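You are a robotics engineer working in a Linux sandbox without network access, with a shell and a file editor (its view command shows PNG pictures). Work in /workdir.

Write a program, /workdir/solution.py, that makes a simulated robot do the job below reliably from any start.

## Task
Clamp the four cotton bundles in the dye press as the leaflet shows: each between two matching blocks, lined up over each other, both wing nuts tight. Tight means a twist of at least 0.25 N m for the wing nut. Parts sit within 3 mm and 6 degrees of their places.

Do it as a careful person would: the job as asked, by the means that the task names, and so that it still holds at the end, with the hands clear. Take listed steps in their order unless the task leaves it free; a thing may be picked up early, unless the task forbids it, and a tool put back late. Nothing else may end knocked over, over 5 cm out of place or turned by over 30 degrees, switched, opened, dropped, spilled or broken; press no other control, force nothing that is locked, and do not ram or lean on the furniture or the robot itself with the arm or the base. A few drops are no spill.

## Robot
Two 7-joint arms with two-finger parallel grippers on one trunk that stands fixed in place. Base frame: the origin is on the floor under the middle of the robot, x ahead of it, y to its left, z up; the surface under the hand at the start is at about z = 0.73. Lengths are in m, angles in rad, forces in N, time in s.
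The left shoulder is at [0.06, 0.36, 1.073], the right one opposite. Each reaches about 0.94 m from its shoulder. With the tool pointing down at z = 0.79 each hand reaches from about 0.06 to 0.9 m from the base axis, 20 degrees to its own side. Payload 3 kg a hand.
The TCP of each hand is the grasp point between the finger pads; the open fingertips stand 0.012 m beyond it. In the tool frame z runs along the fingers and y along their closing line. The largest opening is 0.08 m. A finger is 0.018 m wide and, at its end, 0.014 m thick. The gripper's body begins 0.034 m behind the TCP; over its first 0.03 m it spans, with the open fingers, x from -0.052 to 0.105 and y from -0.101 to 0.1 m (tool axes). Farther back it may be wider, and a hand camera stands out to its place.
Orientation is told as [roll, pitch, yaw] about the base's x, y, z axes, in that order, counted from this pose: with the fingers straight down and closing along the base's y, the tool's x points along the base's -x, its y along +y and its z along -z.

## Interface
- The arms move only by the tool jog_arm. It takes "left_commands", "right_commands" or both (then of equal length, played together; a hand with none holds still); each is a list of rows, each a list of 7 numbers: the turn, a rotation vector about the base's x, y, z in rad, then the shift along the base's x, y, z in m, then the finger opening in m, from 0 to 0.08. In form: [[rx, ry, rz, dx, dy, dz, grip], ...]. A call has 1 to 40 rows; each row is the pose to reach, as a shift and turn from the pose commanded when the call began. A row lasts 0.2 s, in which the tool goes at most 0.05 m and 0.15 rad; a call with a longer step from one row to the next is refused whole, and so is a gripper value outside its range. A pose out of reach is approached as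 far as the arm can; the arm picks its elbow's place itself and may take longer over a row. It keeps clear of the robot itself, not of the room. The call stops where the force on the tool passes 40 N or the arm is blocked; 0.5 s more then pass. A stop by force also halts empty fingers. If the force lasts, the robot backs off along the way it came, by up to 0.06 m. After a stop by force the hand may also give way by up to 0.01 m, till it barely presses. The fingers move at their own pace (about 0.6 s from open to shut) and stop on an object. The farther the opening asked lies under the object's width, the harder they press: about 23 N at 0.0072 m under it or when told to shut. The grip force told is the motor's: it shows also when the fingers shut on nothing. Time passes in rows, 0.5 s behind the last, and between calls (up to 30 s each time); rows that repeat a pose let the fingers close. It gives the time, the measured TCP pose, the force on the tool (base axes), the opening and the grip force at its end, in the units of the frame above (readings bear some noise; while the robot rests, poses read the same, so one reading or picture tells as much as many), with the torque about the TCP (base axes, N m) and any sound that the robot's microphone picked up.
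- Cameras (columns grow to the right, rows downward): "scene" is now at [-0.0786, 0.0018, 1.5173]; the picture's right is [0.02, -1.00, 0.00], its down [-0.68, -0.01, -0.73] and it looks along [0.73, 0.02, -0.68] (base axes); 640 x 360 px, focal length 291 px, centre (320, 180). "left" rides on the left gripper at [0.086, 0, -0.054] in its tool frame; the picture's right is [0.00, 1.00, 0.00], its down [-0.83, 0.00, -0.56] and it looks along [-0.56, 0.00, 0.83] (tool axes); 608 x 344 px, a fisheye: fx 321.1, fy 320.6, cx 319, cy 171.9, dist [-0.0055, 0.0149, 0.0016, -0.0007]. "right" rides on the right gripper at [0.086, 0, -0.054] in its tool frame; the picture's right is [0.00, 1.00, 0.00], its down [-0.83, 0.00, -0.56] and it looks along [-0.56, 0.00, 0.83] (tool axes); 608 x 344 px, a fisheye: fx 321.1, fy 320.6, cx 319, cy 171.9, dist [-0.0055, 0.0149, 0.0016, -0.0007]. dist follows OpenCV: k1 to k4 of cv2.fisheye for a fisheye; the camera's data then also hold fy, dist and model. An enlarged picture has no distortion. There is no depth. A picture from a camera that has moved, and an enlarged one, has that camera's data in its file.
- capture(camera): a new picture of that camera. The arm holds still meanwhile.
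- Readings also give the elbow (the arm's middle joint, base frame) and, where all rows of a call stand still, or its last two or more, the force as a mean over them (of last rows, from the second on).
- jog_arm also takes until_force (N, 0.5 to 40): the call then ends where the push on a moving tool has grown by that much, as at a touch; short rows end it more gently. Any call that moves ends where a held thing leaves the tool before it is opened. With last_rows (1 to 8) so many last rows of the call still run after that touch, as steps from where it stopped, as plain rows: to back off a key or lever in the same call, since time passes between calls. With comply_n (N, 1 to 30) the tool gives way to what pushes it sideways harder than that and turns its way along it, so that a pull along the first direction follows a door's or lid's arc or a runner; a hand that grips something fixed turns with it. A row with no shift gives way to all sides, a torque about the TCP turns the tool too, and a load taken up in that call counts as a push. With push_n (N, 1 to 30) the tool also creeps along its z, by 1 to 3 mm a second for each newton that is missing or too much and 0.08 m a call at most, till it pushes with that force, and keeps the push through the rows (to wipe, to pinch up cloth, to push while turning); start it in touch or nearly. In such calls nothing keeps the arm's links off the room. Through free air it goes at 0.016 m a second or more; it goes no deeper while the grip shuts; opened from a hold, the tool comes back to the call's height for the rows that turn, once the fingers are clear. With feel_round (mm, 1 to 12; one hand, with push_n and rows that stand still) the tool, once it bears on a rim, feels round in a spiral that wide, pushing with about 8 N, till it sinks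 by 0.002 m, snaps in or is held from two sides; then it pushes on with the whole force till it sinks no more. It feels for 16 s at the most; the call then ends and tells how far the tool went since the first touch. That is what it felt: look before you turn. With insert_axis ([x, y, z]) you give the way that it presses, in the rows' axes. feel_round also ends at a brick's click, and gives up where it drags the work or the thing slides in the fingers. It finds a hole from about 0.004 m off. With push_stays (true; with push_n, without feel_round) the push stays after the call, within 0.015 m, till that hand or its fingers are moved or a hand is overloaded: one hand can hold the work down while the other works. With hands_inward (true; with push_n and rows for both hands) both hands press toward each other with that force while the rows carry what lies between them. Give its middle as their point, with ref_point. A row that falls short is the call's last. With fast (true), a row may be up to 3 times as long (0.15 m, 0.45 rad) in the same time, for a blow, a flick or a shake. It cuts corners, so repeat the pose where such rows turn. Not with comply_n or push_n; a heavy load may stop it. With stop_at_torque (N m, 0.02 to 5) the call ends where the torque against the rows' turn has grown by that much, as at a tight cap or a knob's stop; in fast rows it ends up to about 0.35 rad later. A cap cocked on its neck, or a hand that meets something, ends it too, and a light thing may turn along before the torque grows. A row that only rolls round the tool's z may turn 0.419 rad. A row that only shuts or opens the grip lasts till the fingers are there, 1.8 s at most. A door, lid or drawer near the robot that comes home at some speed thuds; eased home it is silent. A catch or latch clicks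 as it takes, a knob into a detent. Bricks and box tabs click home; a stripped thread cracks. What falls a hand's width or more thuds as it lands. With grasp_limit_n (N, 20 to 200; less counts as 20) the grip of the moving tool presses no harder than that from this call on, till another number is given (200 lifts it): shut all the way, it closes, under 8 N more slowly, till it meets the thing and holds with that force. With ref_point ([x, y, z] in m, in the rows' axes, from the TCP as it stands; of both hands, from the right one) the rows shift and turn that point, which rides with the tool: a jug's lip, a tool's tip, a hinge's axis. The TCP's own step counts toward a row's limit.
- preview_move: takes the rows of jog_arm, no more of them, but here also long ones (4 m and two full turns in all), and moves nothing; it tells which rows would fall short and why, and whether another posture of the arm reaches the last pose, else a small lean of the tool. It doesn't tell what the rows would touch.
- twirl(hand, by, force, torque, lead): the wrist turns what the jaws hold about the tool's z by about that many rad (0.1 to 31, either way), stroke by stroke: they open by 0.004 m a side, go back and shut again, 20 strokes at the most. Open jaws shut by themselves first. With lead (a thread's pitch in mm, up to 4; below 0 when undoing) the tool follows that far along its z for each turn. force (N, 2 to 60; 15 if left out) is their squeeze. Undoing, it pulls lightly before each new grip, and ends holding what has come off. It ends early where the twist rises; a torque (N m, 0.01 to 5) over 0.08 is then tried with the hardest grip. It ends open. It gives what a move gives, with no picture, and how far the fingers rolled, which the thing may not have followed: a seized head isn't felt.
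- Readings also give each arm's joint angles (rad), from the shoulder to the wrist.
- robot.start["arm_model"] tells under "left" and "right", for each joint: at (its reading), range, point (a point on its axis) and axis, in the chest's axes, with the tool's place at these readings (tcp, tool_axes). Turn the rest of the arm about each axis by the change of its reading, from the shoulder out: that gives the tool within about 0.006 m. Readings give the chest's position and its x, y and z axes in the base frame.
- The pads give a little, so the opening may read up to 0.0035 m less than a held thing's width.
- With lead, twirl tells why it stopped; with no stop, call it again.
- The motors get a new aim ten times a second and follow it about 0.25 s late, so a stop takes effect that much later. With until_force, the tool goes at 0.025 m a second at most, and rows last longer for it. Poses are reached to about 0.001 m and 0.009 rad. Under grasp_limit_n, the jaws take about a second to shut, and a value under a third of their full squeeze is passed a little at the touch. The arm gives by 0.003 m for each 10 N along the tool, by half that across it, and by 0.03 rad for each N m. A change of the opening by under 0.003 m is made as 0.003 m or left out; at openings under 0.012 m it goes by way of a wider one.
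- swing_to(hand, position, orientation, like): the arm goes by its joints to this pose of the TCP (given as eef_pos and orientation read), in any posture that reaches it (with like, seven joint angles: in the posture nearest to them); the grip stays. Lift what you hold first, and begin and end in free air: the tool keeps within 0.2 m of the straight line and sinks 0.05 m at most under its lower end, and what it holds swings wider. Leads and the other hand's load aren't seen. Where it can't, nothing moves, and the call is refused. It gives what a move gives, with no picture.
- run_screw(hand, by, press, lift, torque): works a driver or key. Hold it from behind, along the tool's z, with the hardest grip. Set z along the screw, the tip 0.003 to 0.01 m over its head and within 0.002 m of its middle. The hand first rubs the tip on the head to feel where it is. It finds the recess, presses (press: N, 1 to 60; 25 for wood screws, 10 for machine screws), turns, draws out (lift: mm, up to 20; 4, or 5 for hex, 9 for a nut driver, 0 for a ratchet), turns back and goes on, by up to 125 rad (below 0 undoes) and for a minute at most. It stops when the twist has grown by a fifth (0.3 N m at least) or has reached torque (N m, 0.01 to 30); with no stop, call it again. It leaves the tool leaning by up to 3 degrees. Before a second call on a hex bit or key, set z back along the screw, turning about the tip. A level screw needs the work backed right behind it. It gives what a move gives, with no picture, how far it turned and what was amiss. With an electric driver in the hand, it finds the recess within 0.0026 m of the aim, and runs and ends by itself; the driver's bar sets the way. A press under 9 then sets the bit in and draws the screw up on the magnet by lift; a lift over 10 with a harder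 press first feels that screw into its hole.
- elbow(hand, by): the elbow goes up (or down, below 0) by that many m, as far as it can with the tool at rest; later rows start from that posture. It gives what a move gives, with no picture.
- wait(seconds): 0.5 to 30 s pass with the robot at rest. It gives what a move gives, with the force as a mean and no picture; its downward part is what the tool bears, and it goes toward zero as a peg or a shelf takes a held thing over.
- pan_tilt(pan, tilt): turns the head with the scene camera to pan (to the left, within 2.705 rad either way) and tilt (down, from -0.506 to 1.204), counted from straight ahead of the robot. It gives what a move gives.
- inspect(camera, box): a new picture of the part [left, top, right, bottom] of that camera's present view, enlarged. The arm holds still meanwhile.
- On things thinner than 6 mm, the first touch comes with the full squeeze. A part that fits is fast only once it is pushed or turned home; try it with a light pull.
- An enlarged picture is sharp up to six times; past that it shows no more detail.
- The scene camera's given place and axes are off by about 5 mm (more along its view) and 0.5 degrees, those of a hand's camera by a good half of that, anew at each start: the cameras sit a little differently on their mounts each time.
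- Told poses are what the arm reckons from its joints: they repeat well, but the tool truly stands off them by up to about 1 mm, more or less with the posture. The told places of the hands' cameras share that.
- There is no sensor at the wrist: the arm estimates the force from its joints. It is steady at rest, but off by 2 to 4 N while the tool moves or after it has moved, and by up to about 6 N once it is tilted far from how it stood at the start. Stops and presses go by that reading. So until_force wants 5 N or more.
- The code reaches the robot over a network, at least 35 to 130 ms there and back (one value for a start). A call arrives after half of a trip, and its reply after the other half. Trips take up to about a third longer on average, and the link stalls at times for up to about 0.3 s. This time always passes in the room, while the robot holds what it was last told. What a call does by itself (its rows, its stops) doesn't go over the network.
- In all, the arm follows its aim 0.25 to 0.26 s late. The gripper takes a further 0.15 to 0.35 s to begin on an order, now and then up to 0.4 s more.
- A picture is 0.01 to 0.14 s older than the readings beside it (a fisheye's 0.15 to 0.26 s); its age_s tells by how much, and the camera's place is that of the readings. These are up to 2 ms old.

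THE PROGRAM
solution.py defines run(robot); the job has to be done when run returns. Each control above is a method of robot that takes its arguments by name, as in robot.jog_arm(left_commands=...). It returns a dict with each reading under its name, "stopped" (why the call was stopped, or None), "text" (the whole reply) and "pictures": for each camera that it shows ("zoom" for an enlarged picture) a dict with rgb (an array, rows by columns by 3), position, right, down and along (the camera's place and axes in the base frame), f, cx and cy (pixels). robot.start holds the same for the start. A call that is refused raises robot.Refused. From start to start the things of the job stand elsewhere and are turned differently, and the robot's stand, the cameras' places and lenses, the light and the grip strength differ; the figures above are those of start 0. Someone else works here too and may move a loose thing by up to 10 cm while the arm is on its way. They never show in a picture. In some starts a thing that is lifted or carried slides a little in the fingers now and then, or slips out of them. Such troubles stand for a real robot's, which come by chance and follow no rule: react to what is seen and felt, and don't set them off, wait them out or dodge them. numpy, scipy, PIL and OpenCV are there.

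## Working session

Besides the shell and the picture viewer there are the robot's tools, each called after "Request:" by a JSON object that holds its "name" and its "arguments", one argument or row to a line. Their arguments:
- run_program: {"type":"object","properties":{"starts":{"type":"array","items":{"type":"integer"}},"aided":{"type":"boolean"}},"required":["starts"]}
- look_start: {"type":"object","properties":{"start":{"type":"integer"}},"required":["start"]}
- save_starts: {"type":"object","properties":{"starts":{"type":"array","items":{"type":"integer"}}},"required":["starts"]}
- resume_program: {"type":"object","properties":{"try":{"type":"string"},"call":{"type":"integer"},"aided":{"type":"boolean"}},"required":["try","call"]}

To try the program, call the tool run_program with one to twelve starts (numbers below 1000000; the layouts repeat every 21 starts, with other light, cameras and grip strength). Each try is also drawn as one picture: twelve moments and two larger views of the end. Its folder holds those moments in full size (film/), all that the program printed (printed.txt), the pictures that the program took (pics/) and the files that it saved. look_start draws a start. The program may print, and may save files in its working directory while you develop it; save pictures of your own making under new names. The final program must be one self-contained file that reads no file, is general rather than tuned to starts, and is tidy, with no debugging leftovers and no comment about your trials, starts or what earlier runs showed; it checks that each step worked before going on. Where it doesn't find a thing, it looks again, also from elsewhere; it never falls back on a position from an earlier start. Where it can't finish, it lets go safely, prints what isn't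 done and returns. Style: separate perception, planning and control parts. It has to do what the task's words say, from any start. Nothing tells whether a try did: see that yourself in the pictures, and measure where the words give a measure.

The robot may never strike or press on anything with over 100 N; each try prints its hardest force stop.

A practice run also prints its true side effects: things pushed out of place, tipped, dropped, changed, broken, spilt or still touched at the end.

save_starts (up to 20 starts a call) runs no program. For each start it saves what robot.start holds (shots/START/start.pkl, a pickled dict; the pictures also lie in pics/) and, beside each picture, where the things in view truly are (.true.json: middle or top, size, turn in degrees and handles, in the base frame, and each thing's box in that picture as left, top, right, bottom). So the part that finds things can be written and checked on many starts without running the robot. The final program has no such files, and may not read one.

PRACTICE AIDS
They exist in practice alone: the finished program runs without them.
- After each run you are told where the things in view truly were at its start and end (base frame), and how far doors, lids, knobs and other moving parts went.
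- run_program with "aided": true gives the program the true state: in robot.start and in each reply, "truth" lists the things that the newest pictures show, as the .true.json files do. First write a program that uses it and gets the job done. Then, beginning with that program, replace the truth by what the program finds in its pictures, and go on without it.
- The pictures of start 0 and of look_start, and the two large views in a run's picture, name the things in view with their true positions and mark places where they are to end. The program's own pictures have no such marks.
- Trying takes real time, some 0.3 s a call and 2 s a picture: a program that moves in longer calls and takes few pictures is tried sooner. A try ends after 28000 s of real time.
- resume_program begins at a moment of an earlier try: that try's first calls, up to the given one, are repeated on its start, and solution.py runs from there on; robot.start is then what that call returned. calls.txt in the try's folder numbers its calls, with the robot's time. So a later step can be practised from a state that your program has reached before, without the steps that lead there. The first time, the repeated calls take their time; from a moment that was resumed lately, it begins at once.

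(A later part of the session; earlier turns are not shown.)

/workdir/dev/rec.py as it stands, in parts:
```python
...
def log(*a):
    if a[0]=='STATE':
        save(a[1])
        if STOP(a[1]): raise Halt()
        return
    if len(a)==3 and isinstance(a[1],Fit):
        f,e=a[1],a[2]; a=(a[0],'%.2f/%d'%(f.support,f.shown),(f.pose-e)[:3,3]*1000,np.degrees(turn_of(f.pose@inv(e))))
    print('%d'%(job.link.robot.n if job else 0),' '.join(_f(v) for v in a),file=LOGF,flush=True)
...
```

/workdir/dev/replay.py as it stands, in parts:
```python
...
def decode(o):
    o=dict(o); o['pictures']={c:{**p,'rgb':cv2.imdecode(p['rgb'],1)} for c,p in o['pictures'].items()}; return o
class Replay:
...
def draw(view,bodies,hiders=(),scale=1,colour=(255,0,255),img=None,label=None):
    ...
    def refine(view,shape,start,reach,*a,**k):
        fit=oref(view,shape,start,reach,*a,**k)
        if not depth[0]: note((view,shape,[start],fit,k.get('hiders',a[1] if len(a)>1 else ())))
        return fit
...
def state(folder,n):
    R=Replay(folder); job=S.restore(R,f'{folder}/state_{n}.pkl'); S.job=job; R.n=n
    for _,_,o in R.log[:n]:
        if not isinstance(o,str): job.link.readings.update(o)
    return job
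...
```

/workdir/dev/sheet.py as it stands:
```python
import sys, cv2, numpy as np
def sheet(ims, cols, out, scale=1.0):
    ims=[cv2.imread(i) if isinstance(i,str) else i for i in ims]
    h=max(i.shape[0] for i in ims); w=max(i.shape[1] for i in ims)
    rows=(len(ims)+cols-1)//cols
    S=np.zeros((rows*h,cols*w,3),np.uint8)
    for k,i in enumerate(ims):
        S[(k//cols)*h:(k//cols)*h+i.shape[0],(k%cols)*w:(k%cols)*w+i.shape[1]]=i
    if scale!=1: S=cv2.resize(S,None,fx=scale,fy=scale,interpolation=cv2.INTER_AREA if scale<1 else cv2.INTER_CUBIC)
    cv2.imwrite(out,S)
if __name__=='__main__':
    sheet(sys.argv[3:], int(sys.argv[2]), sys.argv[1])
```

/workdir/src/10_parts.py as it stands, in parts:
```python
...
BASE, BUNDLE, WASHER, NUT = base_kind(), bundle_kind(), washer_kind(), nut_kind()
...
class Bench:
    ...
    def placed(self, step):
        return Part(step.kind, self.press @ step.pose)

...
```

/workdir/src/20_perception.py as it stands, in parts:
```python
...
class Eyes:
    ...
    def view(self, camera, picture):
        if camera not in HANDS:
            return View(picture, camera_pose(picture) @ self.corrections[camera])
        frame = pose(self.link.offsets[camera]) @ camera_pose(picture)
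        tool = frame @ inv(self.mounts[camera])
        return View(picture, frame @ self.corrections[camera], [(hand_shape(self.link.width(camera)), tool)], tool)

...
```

```bash
cd /workdir && cat src/20_perception.py
```

```text
# ======================================================================================
# Perception
# ======================================================================================

def camera_pose(picture):
    axes = np.stack([picture["right"], picture["down"], picture["along"]], 1)
    return pose(picture["position"], turn=Rotation.from_matrix(axes).as_rotvec())


def sample(image, pixels):
    return cv2.remap(image, pixels.astype(np.float32), None, cv2.INTER_LINEAR,
                     borderMode=cv2.BORDER_REPLICATE)


class View:
    """A picture without distortion, its camera's pose and the bodies that stand before the lens."""

    def __init__(self, picture, frame, hiders=(), tool=None):
        self.repaint(cv2.GaussianBlur(picture["rgb"].astype(np.float32), (0, 0), 0.8))
        self.size = np.array(self.rgb.shape[1::-1])
        self.focal = picture["f"]
        self.centre = np.array([picture["cx"], picture["cy"]]) - 0.5
        self.pose, self.eye = frame, frame[:3, 3]
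        self.hiders, self.tool = list(hiders), tool

    def shift(self, change):
        self.pose = change @ self.pose
        self.eye = self.pose[:3, 3]

    def repaint(self, rgb):
        self.rgb, self._edge_maps, self._blurred = rgb, {}, {1: rgb}

    def project(self, points):
        local = (points - self.eye) @ self.pose[:3, :3]
        return self.centre + self.focal * local[..., :2] / np.maximum(local[..., 2:], 1e-3)

    def shows(self, points):
        pixels = self.project(points)
        return ((pixels > 3) & (pixels < self.size - 4)).all(-1)

    def along_rays(self, points, z):
        """Where the lines of sight through the points meet the level z."""
        rays = points - self.eye
        return self.eye + rays * (z - self.eye[2]) / np.minimum(rays[..., 2:], -1e-3)

    def on_level(self, pixels, z):
        return self.along_rays(apply(self.pose, with_z((pixels - self.centre) / self.focal, 1)), z)

    def pixel_size(self, points):
        return max(np.median((points - self.eye) @ self.pose[:3, 2]), 0.02) / self.focal

    def outline(self, shape, frame, hiders):
        """The edge samples of a body that show here: their indices, pixels and normals."""
        shown = shape.visible(apply(inv(frame), self.eye))
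        points = apply(frame, shape.points[shown])
        clear = self.shows(points)
        for other, place in self.hiders + list(hiders):
            back = inv(place)
            clear[clear] = ~other.hides(apply(back, points[clear]), apply(back, self.eye), 0.001)
        shown, points = shown[clear], points[clear]
        pixels = self.project(points)
        along = unit(self.project(points + 1e-4 * shape.tangents[shown] @ frame[:3, :3].T) - pixels)
        return shown, pixels, along[:, ::-1] * [-1, 1]

    def edge_maps(self, shrink):
        """How clearly the shrunk picture has an edge at each pixel, for eight directions."""
        if shrink not in self._edge_maps:
            small = cv2.resize(self.rgb, None, fx=1 / shrink, fy=1 / shrink, interpolation=cv2.INTER_AREA)
            across, down = (cv2.Sobel(small, -1, *order, scale=1 / 8) for order in ((1, 0), (0, 1)))
            light = cv2.blur(small.mean(2), (3, 3)) + 25
            slopes = np.array([norm(c * across + s * down, axis=2) / light
                               for c, s in heading(np.arange(8) * np.pi / 8).astype(np.float32)])
            slopes = np.maximum(slopes - np.roll(slopes, 4, 0), 0)
            self._edge_maps[shrink] = np.array([cv2.GaussianBlur(s / (s + 0.08), (0, 0), 0.7) for s in slopes])
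        return self._edge_maps[shrink]

    def nearest_edges(self, pixels, normals, reach, coarse):
        """For each pixel the way along its normal to the likeliest edge; nan where there is none."""
        if coarse not in self._blurred:
            self._blurred[coarse] = cv2.GaussianBlur(self.rgb, (0, 0), 0.8 * np.sqrt(coarse ** 2 - 1))
        image, normals, reach = self._blurred[coarse], normals * coarse, max(2.5, reach / coarse)
        ways = np.arange(-np.ceil(reach) - 1.5, np.ceil(reach) + 1.6, 0.5)
        lines = pixels[:, None] + ways[:, None] * normals[:, None]
        sideways = (normals[:, ::-1] * [1, -1])[:, None]
        colours = sum(sample(image, lines + k * sideways) for k in (-2, -1, 0, 1, 2)) / 5
        slope = norm(colours[:, 4:] - colours[:, :-4], axis=2) / 2
        before, here, after = slope[:, :-2], slope[:, 1:-1], slope[:, 2:]
        contrast = here / (colours[:, 3:-3].mean(2) + 25)
        merit = (contrast / (contrast + 0.08) * np.exp(-1.4 * (ways[3:-3] / reach) ** 2)
                 * ((here > before) & (here >= after) & (contrast > 0.025)))
        best = np.arange(len(pixels)), merit.argmax(1)
        fine = 0.25 * (before - after)[best] / np.minimum((before - 2 * here + after)[best], -1e-9)
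        return np.where(merit[best] > 0, coarse * (ways[3:-3][best[1]] + fine), np.nan)


@dataclass
class Fit:
    """A body's pose, how many of its edge samples could show and how many lie on edges."""
    pose: np.ndarray
    shown: int
    met: int

    @property
    def support(self):
        return self.met / max(self.shown, 25)

    @property
    def evidence(self):
        return self.met - 0.55 * self.shown


def adjust(scene, spread, reaches, start=0.0):
    """Find the numbers for which the edges of a scene lie best on the edges in its pictures.

    scene(numbers) lists (view, shape, pose, hiders); spread tells how far from 0 each number may
    be expected. Edges are sought within each of the reaches in turn. Gives the numbers and the fits.
    """
    spread = np.maximum(spread, 1e-7)
    numbers = np.zeros(len(spread)) + start
    for reach in reaches:
        matches = []
        for view, shape, frame, hiders in scene(numbers):
            shown, pixels, normals = view.outline(shape, frame, hiders)
            points, ways, size = shape.points[shown], np.zeros(0), 1.0
            if len(shown):
                size = view.pixel_size(apply(frame, points))
                ways = view.nearest_edges(pixels, normals, reach / size, max(1, int(shape.fuzz / size)))
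            found = ~np.isnan(ways)
            targets = pixels[found] + ways[found, None] * normals[found]
            matches.append((points[found], targets, normals[found] / max(0.6, shape.fuzz / size), len(shown)))

        def misses(values):
            return [((view.project(apply(frame, points)) - targets) * normals).sum(1)
                    for (view, _, frame, _), (points, targets, normals, _) in zip(scene(values), matches)]

        miss = np.concatenate(misses(numbers))
        slopes = np.stack([np.concatenate(misses(numbers + 1e-6 * axis)) - miss
                           for axis in np.eye(len(numbers))], 1) / 1e-6
        shares = np.concatenate([np.full(len(m[0]), min(1, 80 / max(m[3], 1))) for m in matches])
        change = np.zeros(len(numbers))
        for slack in np.geomspace(max(1.0, reach / 0.0004), 1, 6):
            weights = shares / (1 + ((miss + slopes @ change) / slack) ** 2)
            change = -np.linalg.solve(slopes.T @ (weights[:, None] * slopes) + np.diag(spread ** -2.0),
                                      slopes.T @ (weights * miss) + numbers / spread ** 2)
        numbers = numbers + change
    return numbers, [Fit(sight[2], match[3], int((np.abs(miss) < 2).sum()))
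                     for sight, match, miss in zip(scene(numbers), matches, misses(numbers))]


def search(view, shape, guesses, span, hiders=(), axes=EYE[:2, :3]):
    """Slide each guessed pose over the span along two axes; gives them best first."""
    size = view.pixel_size(guesses[0][:3, 3])
    shrink = max(1, round(np.clip(0.0015, span / 13, span / 8) / size))
    maps = view.edge_maps(shrink)
    count = min(14, int(np.ceil(span / size / shrink)))
    shifts = grid(*[np.linspace(-span, span, 2 * count + 1)] * 2) @ axes
    ranked = []
    for guess in guesses:
        shown, _, normals = view.outline(shape, guess, hiders)
        if len(shown) < 12:
            continue
        some = slice(None, None, 1 + len(shown) // 220)
        directions = np.round(np.arctan2(normals[some, 1], normals[some, 0]) * 8 / np.pi).astype(int) % 8
        pixels = view.project(apply(guess, shape.points[shown[some]]) + shifts[:, None])
        cells = np.clip((pixels + 0.5) / shrink, 0, np.array(maps.shape[:0:-1]) - 1).astype(int)
        scores = maps[directions, cells[..., 1], cells[..., 0]].mean(1)
        ranked.append((scores.max(), pose(shifts[scores.argmax()]) @ guess))
    return [frame for _, frame in sorted(ranked, key=lambda entry: -entry[0])]


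# How far a pose may be off its guess: along x, y and z, then about them.
RESTING = (0.005, 0.005, 0, 0, 0, 0.2)
STEADY = (0.0005, 0.0005, 0.0003, 0, 0, 0.001)
PUSHED = (0.001, 0.001, 0.0003, 0, 0, 0.01)
LYING = (0.005, 0.005, 0, 0.1, 0.1, 0.2)
ASKEW = (0.005, 0.005, 0.0001, 0.01, 0.01, 0.2)
UNSURE = (0.005, 0.005, 0.003, 0.1, 0.1, 0.2)
ON_THREAD = (0.0002, 0.0002, 0.005, 0.02, 0.02, 0.2)
UNCALIBRATED = (0.01, 0.01, 0.005, 0.01, 0.01, 0.05)


def freedom(frame):
    """The spread of the pose of a part that rests like that."""
    return RESTING if tilt_of(frame) < 0.01 else LYING if is_on_side(frame) else UNSURE


def refine(view, shape, start, reach, spread=RESTING, hiders=()):
    """The fit of a body whose edges are all within reach of where the start pose puts them."""
    spin = np.r_[0, 0, 0, start[:3, 2]] * shape.is_round

    def scene(change):
        return [(view, shape, moved(start, change - spin * (spin @ change)), hiders)]

    return adjust(scene, spread, (reach, 0.0015, 0.001, 0.0006))[1][0]


def locate(view, shape, guesses, span, spread=RESTING, hiders=(), axes=EYE[:2, :3], tries=2):
    """The best fit of a body near one of the guessed poses."""
    fits = []
    for start in search(view, shape, guesses, span, hiders, axes)[:tries]:
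        fits.append(refine(view, shape, start, np.clip(span / 5, 0.0015, max(0.0024, span / 8)), spread, hiders))
        if fits[-1].support < 0.85:
            fits += [refine(view, shape, nearer, 0.001, spread, hiders)
                     for nearer in search(view, shape, [start], span / 4, hiders, axes)]
    return max(fits, key=lambda fit: fit.support, default=Fit(guesses[0], 100, 0))


def tints(rgb):
    """Log ratios of red and blue to green, which shade leaves much as they are, and log green."""
    logs = np.log(rgb + 6)
    return np.stack([logs[..., 0] - logs[..., 1], logs[..., 2] - logs[..., 1], logs[..., 1]], -1)


def find_mat(view):
    """The pose of the green mat, its x pointing away from the robot; None if it isn't in view."""
    tint = tints(view.rgb)
    tint -= np.median(tint, axis=(0, 1))  # takes out the colour cast
    best, least_error = None, 0.25
    for limit in (0.22, 0.32, 0.12, 0.42):
        green = ((tint[..., 0] < -limit) & (tint[..., 1] < 0.45)).astype(np.uint8)
        green = cv2.morphologyEx(green, cv2.MORPH_OPEN, np.ones((2, 2), np.uint8))
        count, labels, stats, _ = cv2.connectedComponentsWithStats(green, connectivity=4)
        if count < 2:
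            continue
        pixels = np.argwhere(labels == 1 + stats[1:, cv2.CC_STAT_AREA].argmax())[:, ::-1]
        middle, sides, angle = cv2.minAreaRect(view.on_level(pixels, MAT_Z)[:, :2].astype(np.float32))
        error = np.abs(np.sort(sides) / MAT_SIZE - 1).max()
        if error < least_error:
            yaw = wrap(np.radians(angle + 90 * (sides[0] > sides[1])), np.pi)
            best, least_error = pose((*middle, MAT_Z), yaw), error
    return best


def greenness(view, mat):
    """A grey picture of how much greener than the table things are: the mat's top has the only long edges in it."""
    around = apply(mat, MAT.points * [1.15, 1.05, 1])
    table = np.median(sample(view.rgb, view.project(around[None])), axis=(0, 1))
    return np.dstack([3 * np.maximum(0, view.rgb[..., 1] * table[0] / table[1] - view.rgb[..., 0])] * 3)


def resting_poses(kind, spot, bench):
    """The heights and tilts that a part may have about a spot: on the table, on a ledge or across its edge."""
    reach = min(kind.radius, 0.03)
    if past_mat(bench.mat, spot) > reach - 0.012:
        yield pose(UP * TABLE_Z)
    ledges = [(apply(bench.mat, with_z(rectangle(*MAT_SIZE), 0))[:, :2], TABLE_Z, MAT_THICKNESS)]
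    if bench.press is not None:
        ledges += [(part.footprint, MAT_Z, part.kind.height)
                   for part in [bench.base, *bench.loose] if part.kind is not NUT]
    for outline, floor, height in ledges:
        overs = ((spot[:2] - outline) * outward(outline)).sum(1)
        hinge = np.cross(UP, with_z(outward(outline)[overs.argmax()], 0))
        if overs.max() < 0.008:
            yield pose(UP * (floor + height))
        for past in (0.15 * reach, 0.6 * reach) if -0.014 < overs.max() < reach + 0.006 else ():
            tilt = np.arcsin(min(0.8, height / (reach + past)))
            yield pose(UP * (floor + reach * np.sin(tilt)), turn=tilt * hinge)


def attitudes(kind, axis=0.0):
    """The ways in which a part may lie on a level, each at all its yaws; a long part lies along the axis."""
    if kind.radius > 0.1:
        return [swivelled(EYE, axis + np.add.outer((0, np.pi)[:3 - kind.folds], np.arange(-2, 3) * 0.02).ravel())]
    ways = [swivelled(EYE, [0] if kind.shape.is_round else np.arange(0, 2 * np.pi / kind.folds - 0.01, np.pi / 18))]
    if kind.lying is not None:
        ways += [[pose(yaw=yaw) @ kind.lying @ pose(yaw=roll) for yaw in np.arange(30) * np.pi / 15]
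                 for roll in (NUT_ROLLS if kind is NUT else [0])]
    return ways


@dataclass
class Blob:
    middle: np.ndarray
    radius: float  # of the largest disc that it holds
    length: float  # of its core
    axis: float
    is_behind: bool  # the mat


class Clutter:
    """A map, on and around the mat, of what a view shows to be neither mat nor table."""

    CELL = 0.001
    LOW, HIGH = -WORK_SIZE / 2, WORK_SIZE / 2 + [0.08, 0]

    def __init__(self, view, mat):
        self.view, self.mat = view, mat
        axes = [np.arange(low, high, self.CELL) for low, high in zip(self.LOW, self.HIGH)]
        local = grid(*axes).reshape(len(axes[0]), -1, 2)
        points = apply(mat, with_z(local, 0))
        tint = tints(sample(view.rgb, view.project(points)))
        outside, shown = box_gap(local, MAT_SIZE / 2), view.shows(points)
        on_mat, on_table = shown & (outside < -0.003), shown & (outside > 0.012)
        green = np.median(tint[on_mat], axis=0)
        self.mask = (on_mat & ((tint[..., 0] > green[0] + 0.27) | (tint[..., 2] < green[2] - 1))).astype(np.uint8)
        if on_table.any():
            change = tint - np.median(tint[on_table], axis=0)
            self.mask |= on_table & ((norm(change[..., :2], axis=-1) > 0.12) | (change[..., 2] < -0.9))
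        self.mask |= ~(on_mat | on_table) & cv2.morphologyEx(self.mask, cv2.MORPH_CLOSE, np.ones((19, 19), np.uint8))
        self.mask = cv2.morphologyEx(self.mask, cv2.MORPH_CLOSE, np.ones((3, 3), np.uint8))
< truncated lines 301-367 >
...nd, bench):
    """The best fit of that kind of part to a blob; odd ways of lying have to fit better."""
    fits, hiders = [], bench.bodies()[:1]
    for rest in resting_poses(kind, view.along_rays(blob.middle, MAT_Z + kind.height / 2), bench):
        rest[:2, 3] = view.along_rays(blob.middle, rest[2, 3] + kind.height / 2)[:2]
        oddness = 0.08 * (tilt_of(rest) > 0 or rest[2, 3] > MAT_Z + 0.001)
        for turns in attitudes(kind, blob.axis):
            fit = locate(view, kind.shape, [rest @ turn for turn in turns], 0.014, freedom(rest @ turns[0]), hiders)
            fits.append(replace(fit, met=fit.met - oddness * fit.shown))
        if max(fit.support for fit in fits) > 0.9:
            break
    return max(fits, key=lambda fit: fit.support)


def find_stray(view, kind, bench):
    """A part of that kind that has fallen on the press, or None."""
    fits, bare = [], [step for step in bench.stack if step in bench.tops or step.kind in PLANKS]
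    for ledge in [bench.base, *map(bench.placed, bare)]:
        far = ledge.kind.outline.max(0) // 0.03
        spots = with_z(0.03 * grid(*[np.arange(-count, count + 1) for count in far]), ledge.kind.height)
        for turns in attitudes(kind)[:2]:
            guesses = [ledge.pose @ pose(spot) @ turn for spot in spots for turn in turns]
            fits.append(locate(view, kind.shape, guesses, 0.018, ASKEW, [bench.press_body], tries=4))
    best = max(fits, key=lambda fit: fit.evidence)
    log("stray", best, best.pose)
    return Part(kind, best.pose) if best.support > 0.8 else None


def find_again(view, part, hiders=(), span=0.012, spreads=None, yaws=(0,)):
    """The pose of a part that should be about where it was."""
    guesses = swivelled(part.pose, yaws)
    if part.kind is NUT:
        guesses = [unrolled(guess) @ pose(yaw=roll) for guess in guesses for roll in NUT_ROLLS]
    for spread in spreads or (freedom(part.pose), UNSURE):
        fit = locate(view, part.kind.shape, guesses, span, spread, hiders, tries=3)
        log("seen", fit, part.pose)
        if is_found(part.kind, fit):
            return fit.pose
    raise Trouble(f"the {part.kind.name} isn't where it was expected")


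def follow_load(view, load):
    """Bring a load's pose up to date; gives whether it has shifted in the fingers."""
    shape, before = load.kind.shape, view.tool @ load.seeming
    fit = locate(view, shape, [before], 0.006, UNSURE, axes=view.tool[:3, 1:3].T)
    log("held", fit, before)
    if not is_found(load.kind, fit):
        raise Trouble(f"the {load.kind.name} has slipped in the fingers")
    shown, pixels, normals = view.outline(shape, before, ())
    points = apply(fit.pose, shape.points[shown])
    if np.std(((view.project(points) - pixels) * normals).sum(1)) * view.pixel_size(points) < 0.00045:
        return False
    load.pose, load.seeming = inv(view.tool) @ fit.pose @ inv(load.seeming) @ load.pose, inv(view.tool) @ fit.pose
    log("SLID")
    return True


def follow_press(view, bench, landmark=(BASE.shape, EYE), hiders=()):
    """The pose of the press, which shouldn't have moved much, from a body that is given in its frame."""
    shape, place = landmark
    hiders = [*hiders, *(bench.placed(step).body for step in bench.stack if step.kind.shape is not shape)]
    fit = refine(view, shape, bench.press @ place, 0.002, STEADY, hiders)
    if fit.support < 0.75:
        pushed = locate(view, shape, [bench.press @ place], 0.004, PUSHED, hiders)
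        fit = pushed if pushed.support > fit.support + 0.08 else fit
    log("press", fit, bench.press @ place)
    if fit.support < 0.6:
        raise Trouble("the press isn't where it was")
    return fit.pose @ inv(place)


def find_press(view, bench):
    """The pose of the press with all that is in it, where it may have been moved."""
    shape, before = bench.press_body
    for tiles, turns in ((0, 3), (2, 12), (2, 38)):
        shifts = with_z(0.05 * grid(*[np.arange(-tiles, tiles + 1)] * 2), 0)
        frames = swivelled(at_height(before, MAT_Z), np.arange(-turns, turns + 1) * 0.04)
        guesses = [pose(shift) @ frame for frame in frames for shift in shifts]
        fit = locate(view, shape, guesses, 0.025, tries=3)
        log("whole press", fit, before)
        if fit.support > 0.6:
            return fit.pose
    raise Trouble("the press can't be made out")


def find_nut(view, seat, hiders=()):
    """The pose of the nut on the rod over that seat; None if there is none."""
    guesses = swivelled(raised(seat, 0.005), np.arange(24) * np.pi / 24)
    fit = locate(view, NUT.shape, guesses, 0.008, ON_THREAD, hiders, np.array([UP, 0.2 * view.pose[:3, 0]]), tries=4)
    log("nut", fit, seat)
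    return fit.pose if is_found(NUT, fit) else None


def check_tops(view, bench, slack, others=()):
    """Take the uppermost parts off the stack that the view shows to be gone or out of place."""
    for step in bench.tops:
        part, hiders = bench.placed(step), [bench.without(step).press_body, *others]
        if step.kind is NUT or len(view.outline(*part.body, hiders)[0]) < 0.25 * len(step.kind.shape.points):
            continue
        fit = refine(view, *part.body, 0.002, ASKEW, hiders)
        if fit.support < 0.8:
            farther = locate(view, step.kind.shape, swivelled(part.pose, np.arange(-3, 4) * 0.1), 0.012, ASKEW, hiders)
            fit = farther if farther.support > fit.support + 0.1 else fit
        miss = inv(part.pose) @ fit.pose
        log("top", fit, part.pose)
        if is_found(step.kind, fit) and (norm(miss[:3, 3]) > 0.0022 + slack or norm(turn_of(miss)) > 0.07 + 20 * slack):
            bench.stack.remove(step)
            bench.loose.append(Part(step.kind, levelled(fit.pose) if tilt_of(fit.pose) < 0.04 else fit.pose))
        elif fit.support < 0.35:
            bench.stack.remove(step)


def shows_all_bundles(view, bench):
    """Whether the closed press shows cloth, which is less yellow than the board, at the side of each bundle."""
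    def coolness(step):
        part = bench.placed(step)
        side = np.sign(apply(inv(part.pose), view.eye)[1]) * step.kind.outline[:, 1].max()
        points = grid(np.linspace(-0.02, 0.02, 9), [side], np.linspace(0.3, 0.7, 3) * step.kind.height)
        return np.median(tints(sample(view.rgb, view.project(apply(part.pose, points))[None])) @ (-1, 1, 0))

    wood = next(coolness(step) for step in STEPS if step.kind is BOARD)
    log("cloth", np.array([100 * (coolness(step) - wood) for step in STEPS if step.kind is BUNDLE]))
    return all(coolness(step) > wood + 0.1 for step in STEPS if step.kind is BUNDLE)


class Sight(NamedTuple):
    """A body as a camera shows it that isn't calibrated yet."""
    camera: str
    view: View
    shape: Shape
    fit: Fit

    @property
    def place(self):
        """Its pose if it stands on the mat's level."""
        return pose(self.view.along_rays(self.fit.pose[:3, 3], MAT_Z), yaw_of(self.fit.pose))


def at_depths(view, frames, depths):
    return [pose(depth * unit(frame[:3, 3] - view.eye)) @ frame for frame in frames for depth in depths]


def sight_of(camera, view, shape, guess):
    """Find a body that may seem a few percent nearer or farther than it is."""
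    rough = locate(view, shape, swivelled(guess, np.arange(-2, 3) * 0.01), 0.04, UNCALIBRATED)
    depths = np.arange(-4, 5) * 0.01 * norm(guess[:3, 3] - view.eye)
    guesses = at_depths(view, [levelled(rough.pose)], depths)
    return Sight(camera, view, shape, locate(view, shape, guesses, 0.015, UNCALIBRATED, tries=3))


class Eyes:
    """The three cameras, with what has been learnt about how they sit on their mounts."""

    def __init__(self, link):
        self.link = link
        self.lenses = dict(link.robot.start["pictures"])
        self.mounts = {hand: inv(link.tool(hand)) @ camera_pose(self.lenses[hand]) for hand in HANDS}
        self.corrections = {camera: EYE for camera in self.lenses}
        self.are_calibrated = False

    def box_around(self, camera, points):
        """The part of a camera's picture that holds the points."""
        lens = self.lenses[camera]
        frame = self.link.tool(camera) @ self.mounts[camera] if camera in HANDS else camera_pose(lens)
        local = apply(inv(frame @ self.corrections[camera]), points)
        off_axis = np.arctan2(norm(local[:, :2], axis=1), local[:, 2])
        spread = off_axis if "dist" in lens else np.tan(np.minimum(off_axis, 1.4))
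        pixels = lens["f"] * spread[:, None] * unit(local[:, :2]) + [lens["cx"], lens["cy"]]
        size = np.array(lens["rgb"].shape[1::-1])
        half = np.maximum(np.ptp(pixels, axis=0), size / 7) / 2
        middle = np.clip((pixels.min(0) + pixels.max(0)) / 2, 20 - half, size - 20 + half)
        return [int(v) for v in np.r_[np.maximum(middle - half, 0), np.minimum(middle + half + 1, size)]]

    def view(self, camera, picture):
        if camera not in HANDS:
            return View(picture, camera_pose(picture) @ self.corrections[camera])
        frame = pose(self.link.offsets[camera]) @ camera_pose(picture)
        tool = frame @ inv(self.mounts[camera])
        return View(picture, frame @ self.corrections[camera], [(hand_shape(self.link.width(camera)), tool)], tool)

    def look(self, camera, points):
        """An enlarged view of the points."""
        self.link.come_to_rest()
        reply = self.link.call("inspect", camera=camera, box=self.box_around(camera, np.array(points)))
        return self.view(camera, reply["pictures"]["zoom"])

    def look_at(self, camera, *bodies, margin=0.01):
        corners = np.concatenate([apply(frame, np.concatenate(shape.corners)) for shape, frame in bodies])
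        return self.look(camera, (corners[:, None] + with_z(rectangle(2, 2) * margin, 0)).reshape(-1, 3))

    def look_at_load(self, arm, *bodies):
        return self.look_at(arm.hand, (arm.load.kind.shape, arm.aim @ arm.load.pose), *bodies)

    def sight_press(self, camera, guess):
        return sight_of(camera, self.look_at(camera, (BASE.shape, guess), margin=0.02), BASE.shape, guess)

    def sight_pads(self, hand):
        pads = pad_shape(self.link.width(hand))
        view = self.look(hand, apply(self.link.tool(hand), pads.points * 1.15))
        view.hiders = []
        guesses = at_depths(view, [view.tool], np.arange(-9, 10) * 0.0015)
        return Sight(hand, view, pads, locate(view, pads, guesses, 0.008, (0.004,) * 6, axes=view.pose[:3, :2].T))

    def sight_mat(self):
        """The head turns to other sides if the mat isn't in view."""
        for head in (None, (0, 0.75), (0.5, 0.75), (-0.5, 0.75), (0, 1.1), (0, 0.4)):
            if head:
                self.link.call("pan_tilt", pan=head[0], tilt=head[1])
            self.lenses["scene"] = self.link.call("capture", camera="scene")["pictures"]["scene"]
            rough = find_mat(self.view("scene", self.lenses["scene"]))
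            if rough is None:
                continue
            view = self.look_at("scene", (MAT, rough), margin=0.03)
            view.repaint(greenness(view, rough))
            sight = sight_of("scene", view, MAT, rough)
            if sight.fit.support > 0.6:
                return sight
        raise Trouble("the mat with the parts isn't in view")

    def survey(self, camera, bench):
        """Forget the loose parts that a camera shows to be gone, and add the missing ones that it shows."""
        corners = with_z(grid(*np.c_[Clutter.LOW - [0.02, 0], Clutter.HIGH]), 0)
        clutter = Clutter(self.look(camera, apply(bench.mat, corners)), bench.mat)
        bench.loose = list(filter(clutter.bears_out, bench.loose))
        for body in bench.bodies():
            clutter.erase(body)
        views, wanted = [], bench.missing
        for blob in clutter.blobs():
            kinds = [kind for kind in likely_kinds(blob) if kind in wanted & bench.missing]
            if not kinds:
                continue
            half = (0.15, 0.07) if blob.length > 0.13 else (0.05, 0.05)
            around = apply(pose(blob.middle, blob.axis), with_z(2 * rectangle(*half), 0))
            view = next((view for view in views if view.shows(around).all()), None) or self.look(camera, around)
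            views.append(view)
            fits = {kind: fit_blob(view, blob, kind, bench) for kind in kinds}
            found = [Part(kind, fit.pose) for kind, fit in fits.items() if is_evident(kind, fit)]
            part = max(filter(clutter.bears_out, found), default=None,
                       key=lambda part: fits[part.kind].evidence * part.kind.shape.step)
            if part:
                log(camera + " " + part.kind.name, fits[part.kind], EYE)
                clutter.erase(part.body)
                bench.add(part)

    def calibrate(self, sights):
        """Learn how the cameras sit and how far the arms are off; gives the poses of the mat and the press."""
        places = {sight.shape: sight.place for sight in sights if sight.shape in (MAT, BASE.shape)}
        spreads = {"scene": (0.005, 0.005, 0.015) + (0.009,) * 3, **dict.fromkeys(places, (0.02, 0.02, 0, 0, 0, 0.1))}
        for hand in HANDS:
            spreads[hand], spreads[hand + " arm"] = (0.003, 0.003) + (0.005,) * 4, (0.0008,) * 3 + (0,) * 3
        spreads.update({sight.view: (0.0003,) * 3 + (0.001,) * 3 for sight in sights if sight.shape in places})
        spread = np.concatenate(list(spreads.values()))

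        def scene(numbers):
            changes, listed = dict(zip(spreads, numbers.reshape(-1, 6))), []
            for camera, view, shape, _ in sights:
                true = view.tool
                if shape in places:
                    true = moved(places[shape], changes[shape] + changes[view] - changes.get(camera + " arm", 0))
                listed.append((view, shape, view.pose @ inv(view.pose @ moved(EYE, changes[camera])) @ true, ()))
            return listed

        def mismatch(numbers):
            pixels = [view.project(apply(seeming, shape.points[::9]))
                      - view.project(apply(sight.fit.pose, shape.points[::9]))
                      for (view, shape, seeming, _), sight in zip(scene(numbers * spread), sights)]
            return np.r_[np.concatenate(pixels).ravel() / 2, numbers]

        start = least_squares(mismatch, np.zeros(len(spread)), max_nfev=8).x * spread
        numbers, fits = adjust(scene, spread, (0.001, 0.0008, 0.0006), start)
        log("calibration", np.array([fit.support * 100 for fit in fits]))
        if min(fit.support for fit in fits) < 0.55:
            raise Trouble("the cameras don't agree on where the press is")
        changes = dict(zip(spreads, numbers.reshape(-1, 6)))
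        for camera in self.corrections:
            self.corrections[camera] = self.corrections[camera] @ moved(EYE, changes[camera])
        for hand in HANDS:
            self.link.offsets[hand] += changes[hand + " arm"][:3]
        self.are_calibrated = True
        return [moved(places[shape], changes[shape]) for shape in (MAT, BASE.shape)]
```

```bash
cd /workdir && cat dev/replay.py && ls runs/068_start93 | head -50
```

```text
"""offline replay of a recorded run: R=Replay('runs/009_start4'); S.main(R)"""
import sys, pickle, cv2, numpy as np
sys.path.insert(0,'/workdir'); sys.path.insert(0,'/workdir/dev')
import solution as S
from sheet import sheet
class End(BaseException): pass
import functools
@functools.lru_cache(1)
def load(folder):
    f=open(folder+'/rec.pkl','rb'); start=pickle.load(f); log=[]
    while True:
        try: log.append(pickle.load(f))
        except Exception: break
    return start,log
def decode(o):
    o=dict(o); o['pictures']={c:{**p,'rgb':cv2.imdecode(p['rgb'],1)} for c,p in o['pictures'].items()}; return o
class Replay:
    class Refused(Exception): pass
    def __init__(s,folder,stop=None,strict=False):
        s.start,s.log=load(folder); s.n=0; s.stop=stop; s.strict=strict; s.truth=s.start.get('truth')
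    def __getattr__(s,name):
        def f(**kw):
            if s.n>=len(s.log) or s.n==s.stop: raise End('end of log')
            n,k,o=s.log[s.n]
            if n!=name or k.get('camera')!=kw.get('camera'): raise End(f'diverged at {s.n+1}: {name} vs {n}')
            if 'box' in k and np.abs(np.array(k['box'])-kw['box']).max()>12: print('box differs at',s.n+1,k['box'],kw['box'])
            s.n+=1
            if isinstance(o,str): raise s.Refused(o)
            if o.get('truth'): s.truth=o['truth']
            return decode(o)
        return f
def draw(view,bodies,hiders=(),scale=1,colour=(255,0,255),img=None,label=None):
    if img is None:
        img=np.ascontiguousarray(np.clip(view.rgb,0,255).astype(np.uint8)[:,:,::-1])
        if scale!=1: img=cv2.resize(img,None,fx=scale,fy=scale,interpolation=cv2.INTER_CUBIC)
    for shape,T in bodies:
        _,px,_=view.outline(shape,T,hiders)
        for u in px: cv2.circle(img,tuple(np.round(((u+.5)*scale-.5)*16).astype(int).tolist()),12,colour,-1,cv2.LINE_AA,4)
    if label: cv2.putText(img,label,(4,16),0,0.55,(0,255,255),1,cv2.LINE_AA)
    return img
CALLS=[]
def spy():
    """record every locate() call: (view, shape, guesses, fit, hiders)"""
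    orig,oref,depth=S.locate,S.refine,[0]
    def note(e):
        CALLS.append(e)
        if getattr(S,'job',None): MARKS.setdefault(S.job.link.robot.n,[]).append(e)
    def locate(view,shape,guesses,span,*a,**k):
        depth[0]+=1; fit=orig(view,shape,guesses,span,*a,**k); depth[0]-=1
        note((view,shape,guesses,fit,k.get('hiders',a[1] if len(a)>1 else ()))); return fit
    def refine(view,shape,start,reach,*a,**k):
        fit=oref(view,shape,start,reach,*a,**k)
        if not depth[0]: note((view,shape,[start],fit,k.get('hiders',a[1] if len(a)>1 else ())))
        return fit
    S.locate=locate; S.refine=refine
def lenient():
    """replay with changed code: the aim follows the recorded tool pose"""
    of=S.Arm.follow
    def follow(s,poses,**k):
        r=of(s,poses,**k); s.aim=s.tool
        return None if r and 'fell short of its aim' in r else r
    S.Arm.follow=follow
def state(folder,n):
    R=Replay(folder); job=S.restore(R,f'{folder}/state_{n}.pkl'); S.job=job; R.n=n
    for _,_,o in R.log[:n]:
        if not isinstance(o,str): job.link.readings.update(o)
    return job
np.set_printoptions(precision=4,suppress=True,linewidth=200)
MARKS={}
def rerun(folder,stop=None,quiet=False):
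    """replay a run with the present code; MARKS[n] lists the locate calls made after call n"""
    lenient(); spy(); S.save=lambda j:None; R=Replay(folder,stop)
    if quiet: S.log=lambda *a:None
    try: S.main(R)
    except BaseException as e: print('END',repr(e),R.n)
    return R
def show(ns,cols=3,scale=0.7):
    ims=[]
    for n in ns:
        im=None
        for (v,sh,g,f,h),c in zip(MARKS[n],((255,0,255),(0,255,255),(255,255,0),(0,0,255))): im=draw(v,[(sh,f.pose)],h,img=im,colour=c,label=str(n))
        ims.append(im)
    sheet(ims,cols,'/tmp/s.png',scale)
calls.txt
film
film.png
log.txt
pics
printed.txt
rec.pkl
solution.py
state_123.pkl
state_144.pkl
state_165.pkl
state_187.pkl
state_202.pkl
state_220.pkl
state_239.pkl
state_258.pkl
state_278.pkl
state_296.pkl
state_321.pkl
state_342.pkl
state_36.pkl
state_363.pkl
state_383.pkl
state_402.pkl
state_422.pkl
state_440.pkl
state_467.pkl
state_490.pkl
state_513.pkl
state_54.pkl
state_541.pkl
state_562.pkl
state_589.pkl
state_645.pkl
state_665.pkl
state_685.pkl
state_74.pkl
state_92.pkl
```

```bash
cd /workdir && cat > /tmp/a.py <<'E'
import sys; sys.path.insert(0,'dev')
from replay import *
job=state('runs/068_start93',645); R=job.link.robot
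b=job.bench
ims=[]
for n in (648,656):
    name,k,o=R.log[n-1]; print(name,k)
    for _,_,oo in R.log[:n]:
        if not isinstance(oo,str): job.link.readings.update(oo)
    v=job.eyes.view(k['camera'],decode(o)['pictures']['zoom'])
    hid=[b.placed(s).body for s in b.stack]
    ims.append(draw(v,[],hid))
    ims.append(draw(v,[(S.BASE.shape,b.press)],hid))
    f=S.refine(v,S.BASE.shape,b.press,0.002,S.STEADY,hid); print(f.support,f.shown)
    f=S.refine(v,*b.press_body,0.002,S.STEADY,[]); print(f.support,f.shown, (S.inv(b.press)@f.pose)[:3,3]*1000)
sheet(ims,2,'/tmp/s.png',0.9)
E
python /tmp/a.py
```

```text
inspect {'camera': 'right', 'box': [239, 9, 608, 269]}
0.9642857142857143 224
0.7267884322678844 1314 [-0.1174  0.1429  0.1602]
inspect {'camera': 'left', 'box': [42, 9, 403, 314]}
0.5765124555160143 281
0.548893647394718 1401 [-0.2184 -0.0517  0.1635]
```

View /tmp/s.png

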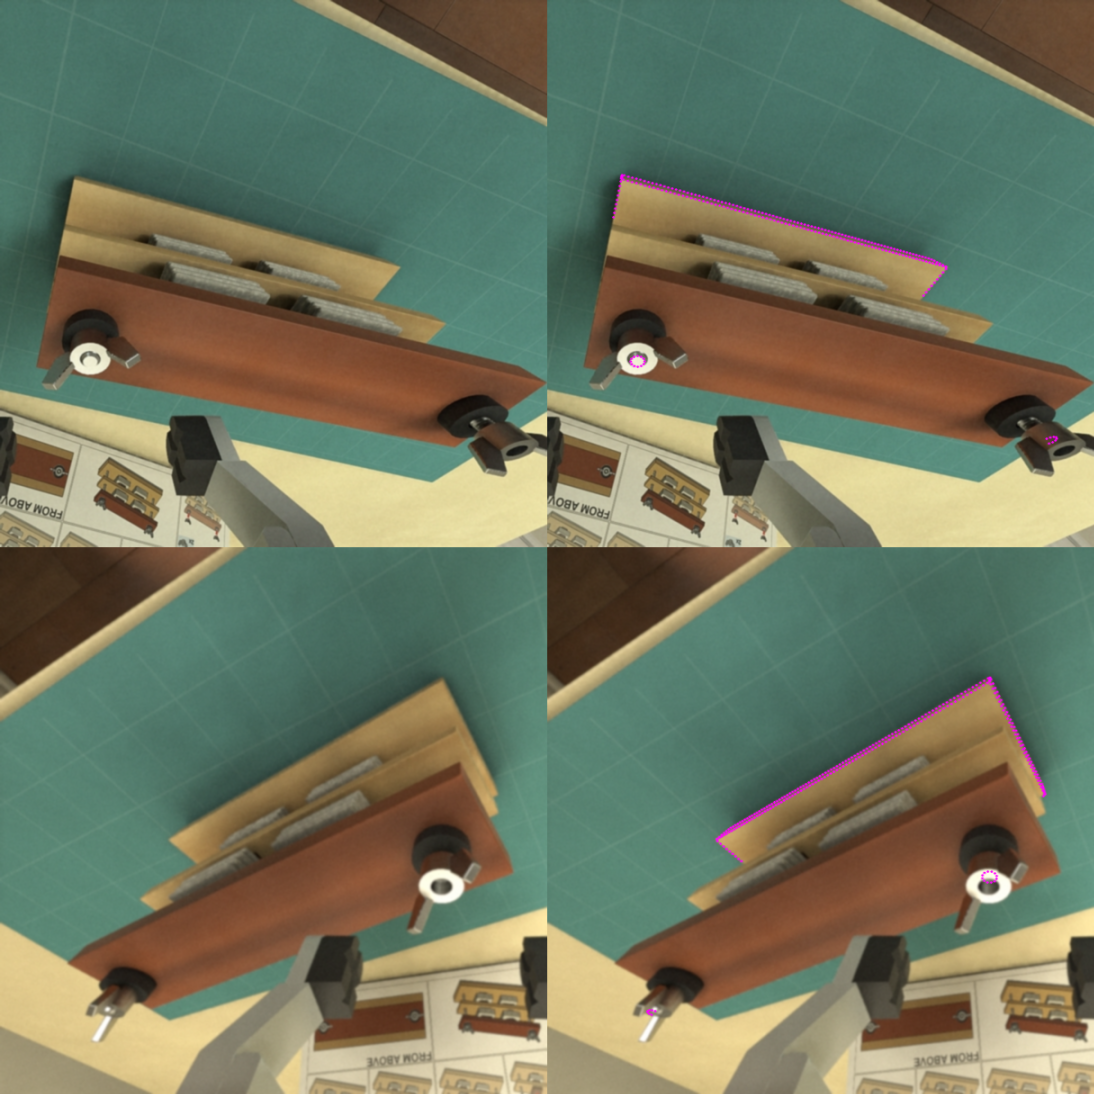

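```bash
cd /workdir && grep -n "class Shape" -A95 src/*.py | cut -d- -f3- | head -130; sed -n 300,368p src/20_perception.py
```

```text
src/00_head.py:149:class Shape:
    """A body made of convex prisms, with sample points along the edges that a camera can see."""

    def __init__(self, step, fuzz=0.0002, is_round=False):
        self.step, self.fuzz = step, fuzz  # between samples; how far real edges stray from them
        self.is_round = is_round
        self.solids, self.corners = [], []
        self.points, self.tangents = np.zeros((0, 3)), np.zeros((0, 3))
        self.faces, self.sharp = np.zeros((0, 2, 3)), np.zeros(0, bool)

    def edge(self, start, end, faces, sharp=True, frame=EYE):
        count = max(1, round(norm(end - start) / self.step))
        along = (np.arange(count)[:, None] + 0.5) / count
        turn = frame[:3, :3].T
        self.points = np.r_[self.points, apply(frame, start + along * (end - start))]
        self.tangents = np.r_[self.tangents, [unit(end - start) @ turn] * count]
        self.faces = np.r_[self.faces, [np.array(faces) @ turn] * count]
        self.sharp = np.r_[self.sharp, [sharp] * count]
        return self

    def prism(self, outline, low, high, frame=EYE, edges=True, ends=True, rounding=0.0, taper=0.0):
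        """Rounded edges show only against the background, and that much farther in; a taper draws in the foot."""
        outline, low, high = grown(outline, -rounding), low + rounding, high - rounding
        under, over = with_z(grown(outline, -taper), low), with_z(outline, high)
        sides = with_z(outward(outline), -taper / (high - low))
        for i in range(len(outline) if edges else 0):
            j = (i + 1) % len(outline)
            if ends:
                self.edge(under[i], under[j], (sides[i], -UP), not rounding, frame)
                self.edge(over[i], over[j], (sides[i], UP), not rounding, frame)
            self.edge(under[j], over[j], (sides[i], sides[j]), not rounding and sides[i] @ sides[j] < 0.85, frame)
        planes = np.r_[np.c_[sides, -(sides * under).sum(1)], [[0, 0, 1, -high], [0, 0, -1, low]]]
        self.solids.append(planes @ inv(frame))
        self.corners.append(apply(frame, np.r_[under, over]))
        return self

    def box(self, x, y, z):
        """A plain box between the given limits; it only hides and blocks things."""
        outline = rectangle(abs(x[1] - x[0]), abs(y[1] - y[0])) + [np.mean(x), np.mean(y)]
        return self.prism(outline, *z, edges=False)

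    def rim(self, outline, z, face=UP):
        corners = with_z(outline, z)
        for start, end in zip(corners, np.roll(corners, -1, 0)):
            self.edge(start, end, (face, face))
        return self

    def join(self, other, frame):
        turn = frame[:3, :3].T
        self.solids += [planes @ inv(frame) for planes in other.solids]
        self.corners += [apply(frame, corners) for corners in other.corners]
        self.points = np.r_[self.points, apply(frame, other.points)]
        self.tangents = np.r_[self.tangents, other.tangents @ turn]
        self.faces, self.sharp = np.r_[self.faces, other.faces @ turn], np.r_[self.sharp, other.sharp]
        return self

    def gap(self, points):
        """A lower bound on how far the nearest of the points is from the body."""
        planes = np.concatenate(self.solids)
        firsts = np.cumsum([0] + [len(solid) for solid in self.solids[:-1]])
        return np.maximum.reduceat(planes[:, :3] @ points.T + planes[:, 3:], firsts).min()

    def hides(self, points, eye, margin):
        """Which points lie behind the body, grown by that much, as seen from the eye."""
        hidden = np.zeros(len(points), bool)
        for planes in self.solids:
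            start = points @ planes[:, :3].T + planes[:, 3] - margin
            end = planes[:, :3] @ eye + planes[:, 3] - margin
            cross = start / np.where(start == end, 1e-12, start - end)
            enter = np.where(start > 0, np.where(end > 0, 2, cross), 0).max(1)
            leave = np.where((start <= 0) & (end > 0), cross, 1).min(1)
            hidden |= enter < leave
        return hidden

    def visible(self, eye):
        """Indices of the edge samples that show from the eye."""
        facing = (self.faces @ (eye - self.points)[:, :, None])[:, :, 0] > 0
        shown = np.flatnonzero(np.where(self.sharp, facing.any(1), facing[:, 0] != facing[:, 1]))
        return shown[~self.hides(self.points[shown], eye, -0.0002)]


def joined(bodies):
    whole = Shape(0)
    for shape, frame in bodies:
        whole.join(shape, frame)
    return whole


        self.mask = cv2.morphologyEx(self.mask, cv2.MORPH_CLOSE, np.ones((3, 3), np.uint8))
        _, labels, stats, _ = cv2.connectedComponentsWithStats(1 - self.mask, connectivity=4)
        self.mask[(stats[:, cv2.CC_STAT_AREA] * self.CELL ** 2 < 0.002)[labels]] = 1
        self.whole = self.mask.copy()
        self.judged = on_mat
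        for body in view.hiders:
            self.erase(body, 0.012)

    def cells(self, points):
        local = apply(inv(self.mat), self.view.along_rays(points, MAT_Z))[..., :2]
        return np.clip((local - self.LOW) / self.CELL, -9999, 9999)[..., ::-1].round().astype(np.int32)

    def silhouette(self, body):
        shape, frame = body
        image = np.zeros_like(self.mask)
        for corners in shape.corners:
            cv2.fillConvexPoly(image, cv2.convexHull(self.cells(apply(frame, corners))), 1)
        return image

    def bears_out(self, part):
        """Whether the map is filled where the part would show against the mat; against the table it may not be."""
        inside = (self.silhouette(part.body) > 0) & self.judged
        return not inside.any() or self.whole[inside].mean() > (0.15 if part.kind in (WASHER, NUT) else 0.7)

    def erase(self, body, margin=0.004):
        size = 2 * round(margin / self.CELL) + 1
        self.mask[cv2.dilate(self.silhouette(body), np.ones((size, size), np.uint8)) > 0] = 0

    def blobs(self):
        """What is left on the map, thickest first; the caller erases what it makes out."""
        for _ in range(60):
            depth = cv2.distanceTransform(np.pad(self.mask, 1), cv2.DIST_L2, 5)[1:-1, 1:-1]
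            peak = np.unravel_index(depth.argmax(), depth.shape)
            radius = float(depth[peak])
            if radius * self.CELL < 0.0025:
                return
            labels = cv2.connectedComponents((depth > 0.72 * radius).astype(np.uint8))[1]
            core = labels == labels[peak]
            points = apply(self.mat, with_z(np.argwhere(core) * self.CELL + self.LOW, 0))
            middle = points.mean(0)
            axis = np.linalg.svd((points - middle).T @ (points - middle))[0][:, 0]
            is_behind = apply(inv(self.mat), middle)[0] > MAT_SIZE[0] / 2 + 0.012
            yield Blob(middle, radius * self.CELL, np.ptp(points @ axis), np.arctan2(axis[1], axis[0]), is_behind)
            if self.mask[peak]:
                self.mask[cv2.distanceTransform((~core).astype(np.uint8), cv2.DIST_L2, 5) < radius] = 0


def likely_kinds(blob):
    """Behind the mat only planks are sought: the leaflet there is full of small pictures of parts."""
    if blob.length > 0.13:
        return (BASE,) if blob.radius > 0.042 else PLANKS if blob.radius > 0.022 else ()
    if blob.is_behind:
        return ()
    sizes = (((BUNDLE,), 0.023, 0.05), (BLOCKS, 0.014, 0.034), ((WASHER,), 0.003, 0.02), ((NUT,), 0, 0.016))
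    return [kind for kinds, least, most in sizes if least < blob.radius < most for kind in kinds]


def is_found(kind, fit):
    return fit.support > (0.6 if kind is BUNDLE else 0.68)


def is_evident(kind, fit):
    """Whether a fit is good enough for a part that could have been anywhere."""
    least = {BASE: 0.65, BUNDLE: 0.68, NUT: 0.72, WASHER: 0.8}.get(kind, 0.75)
    return fit.support > least and fit.shown > (70 if kind is NUT else 35)


def fit_blob(view, blob, kind, bench):
    """The best fit of that kind of part to a blob; odd ways of lying have to fit better."""
```

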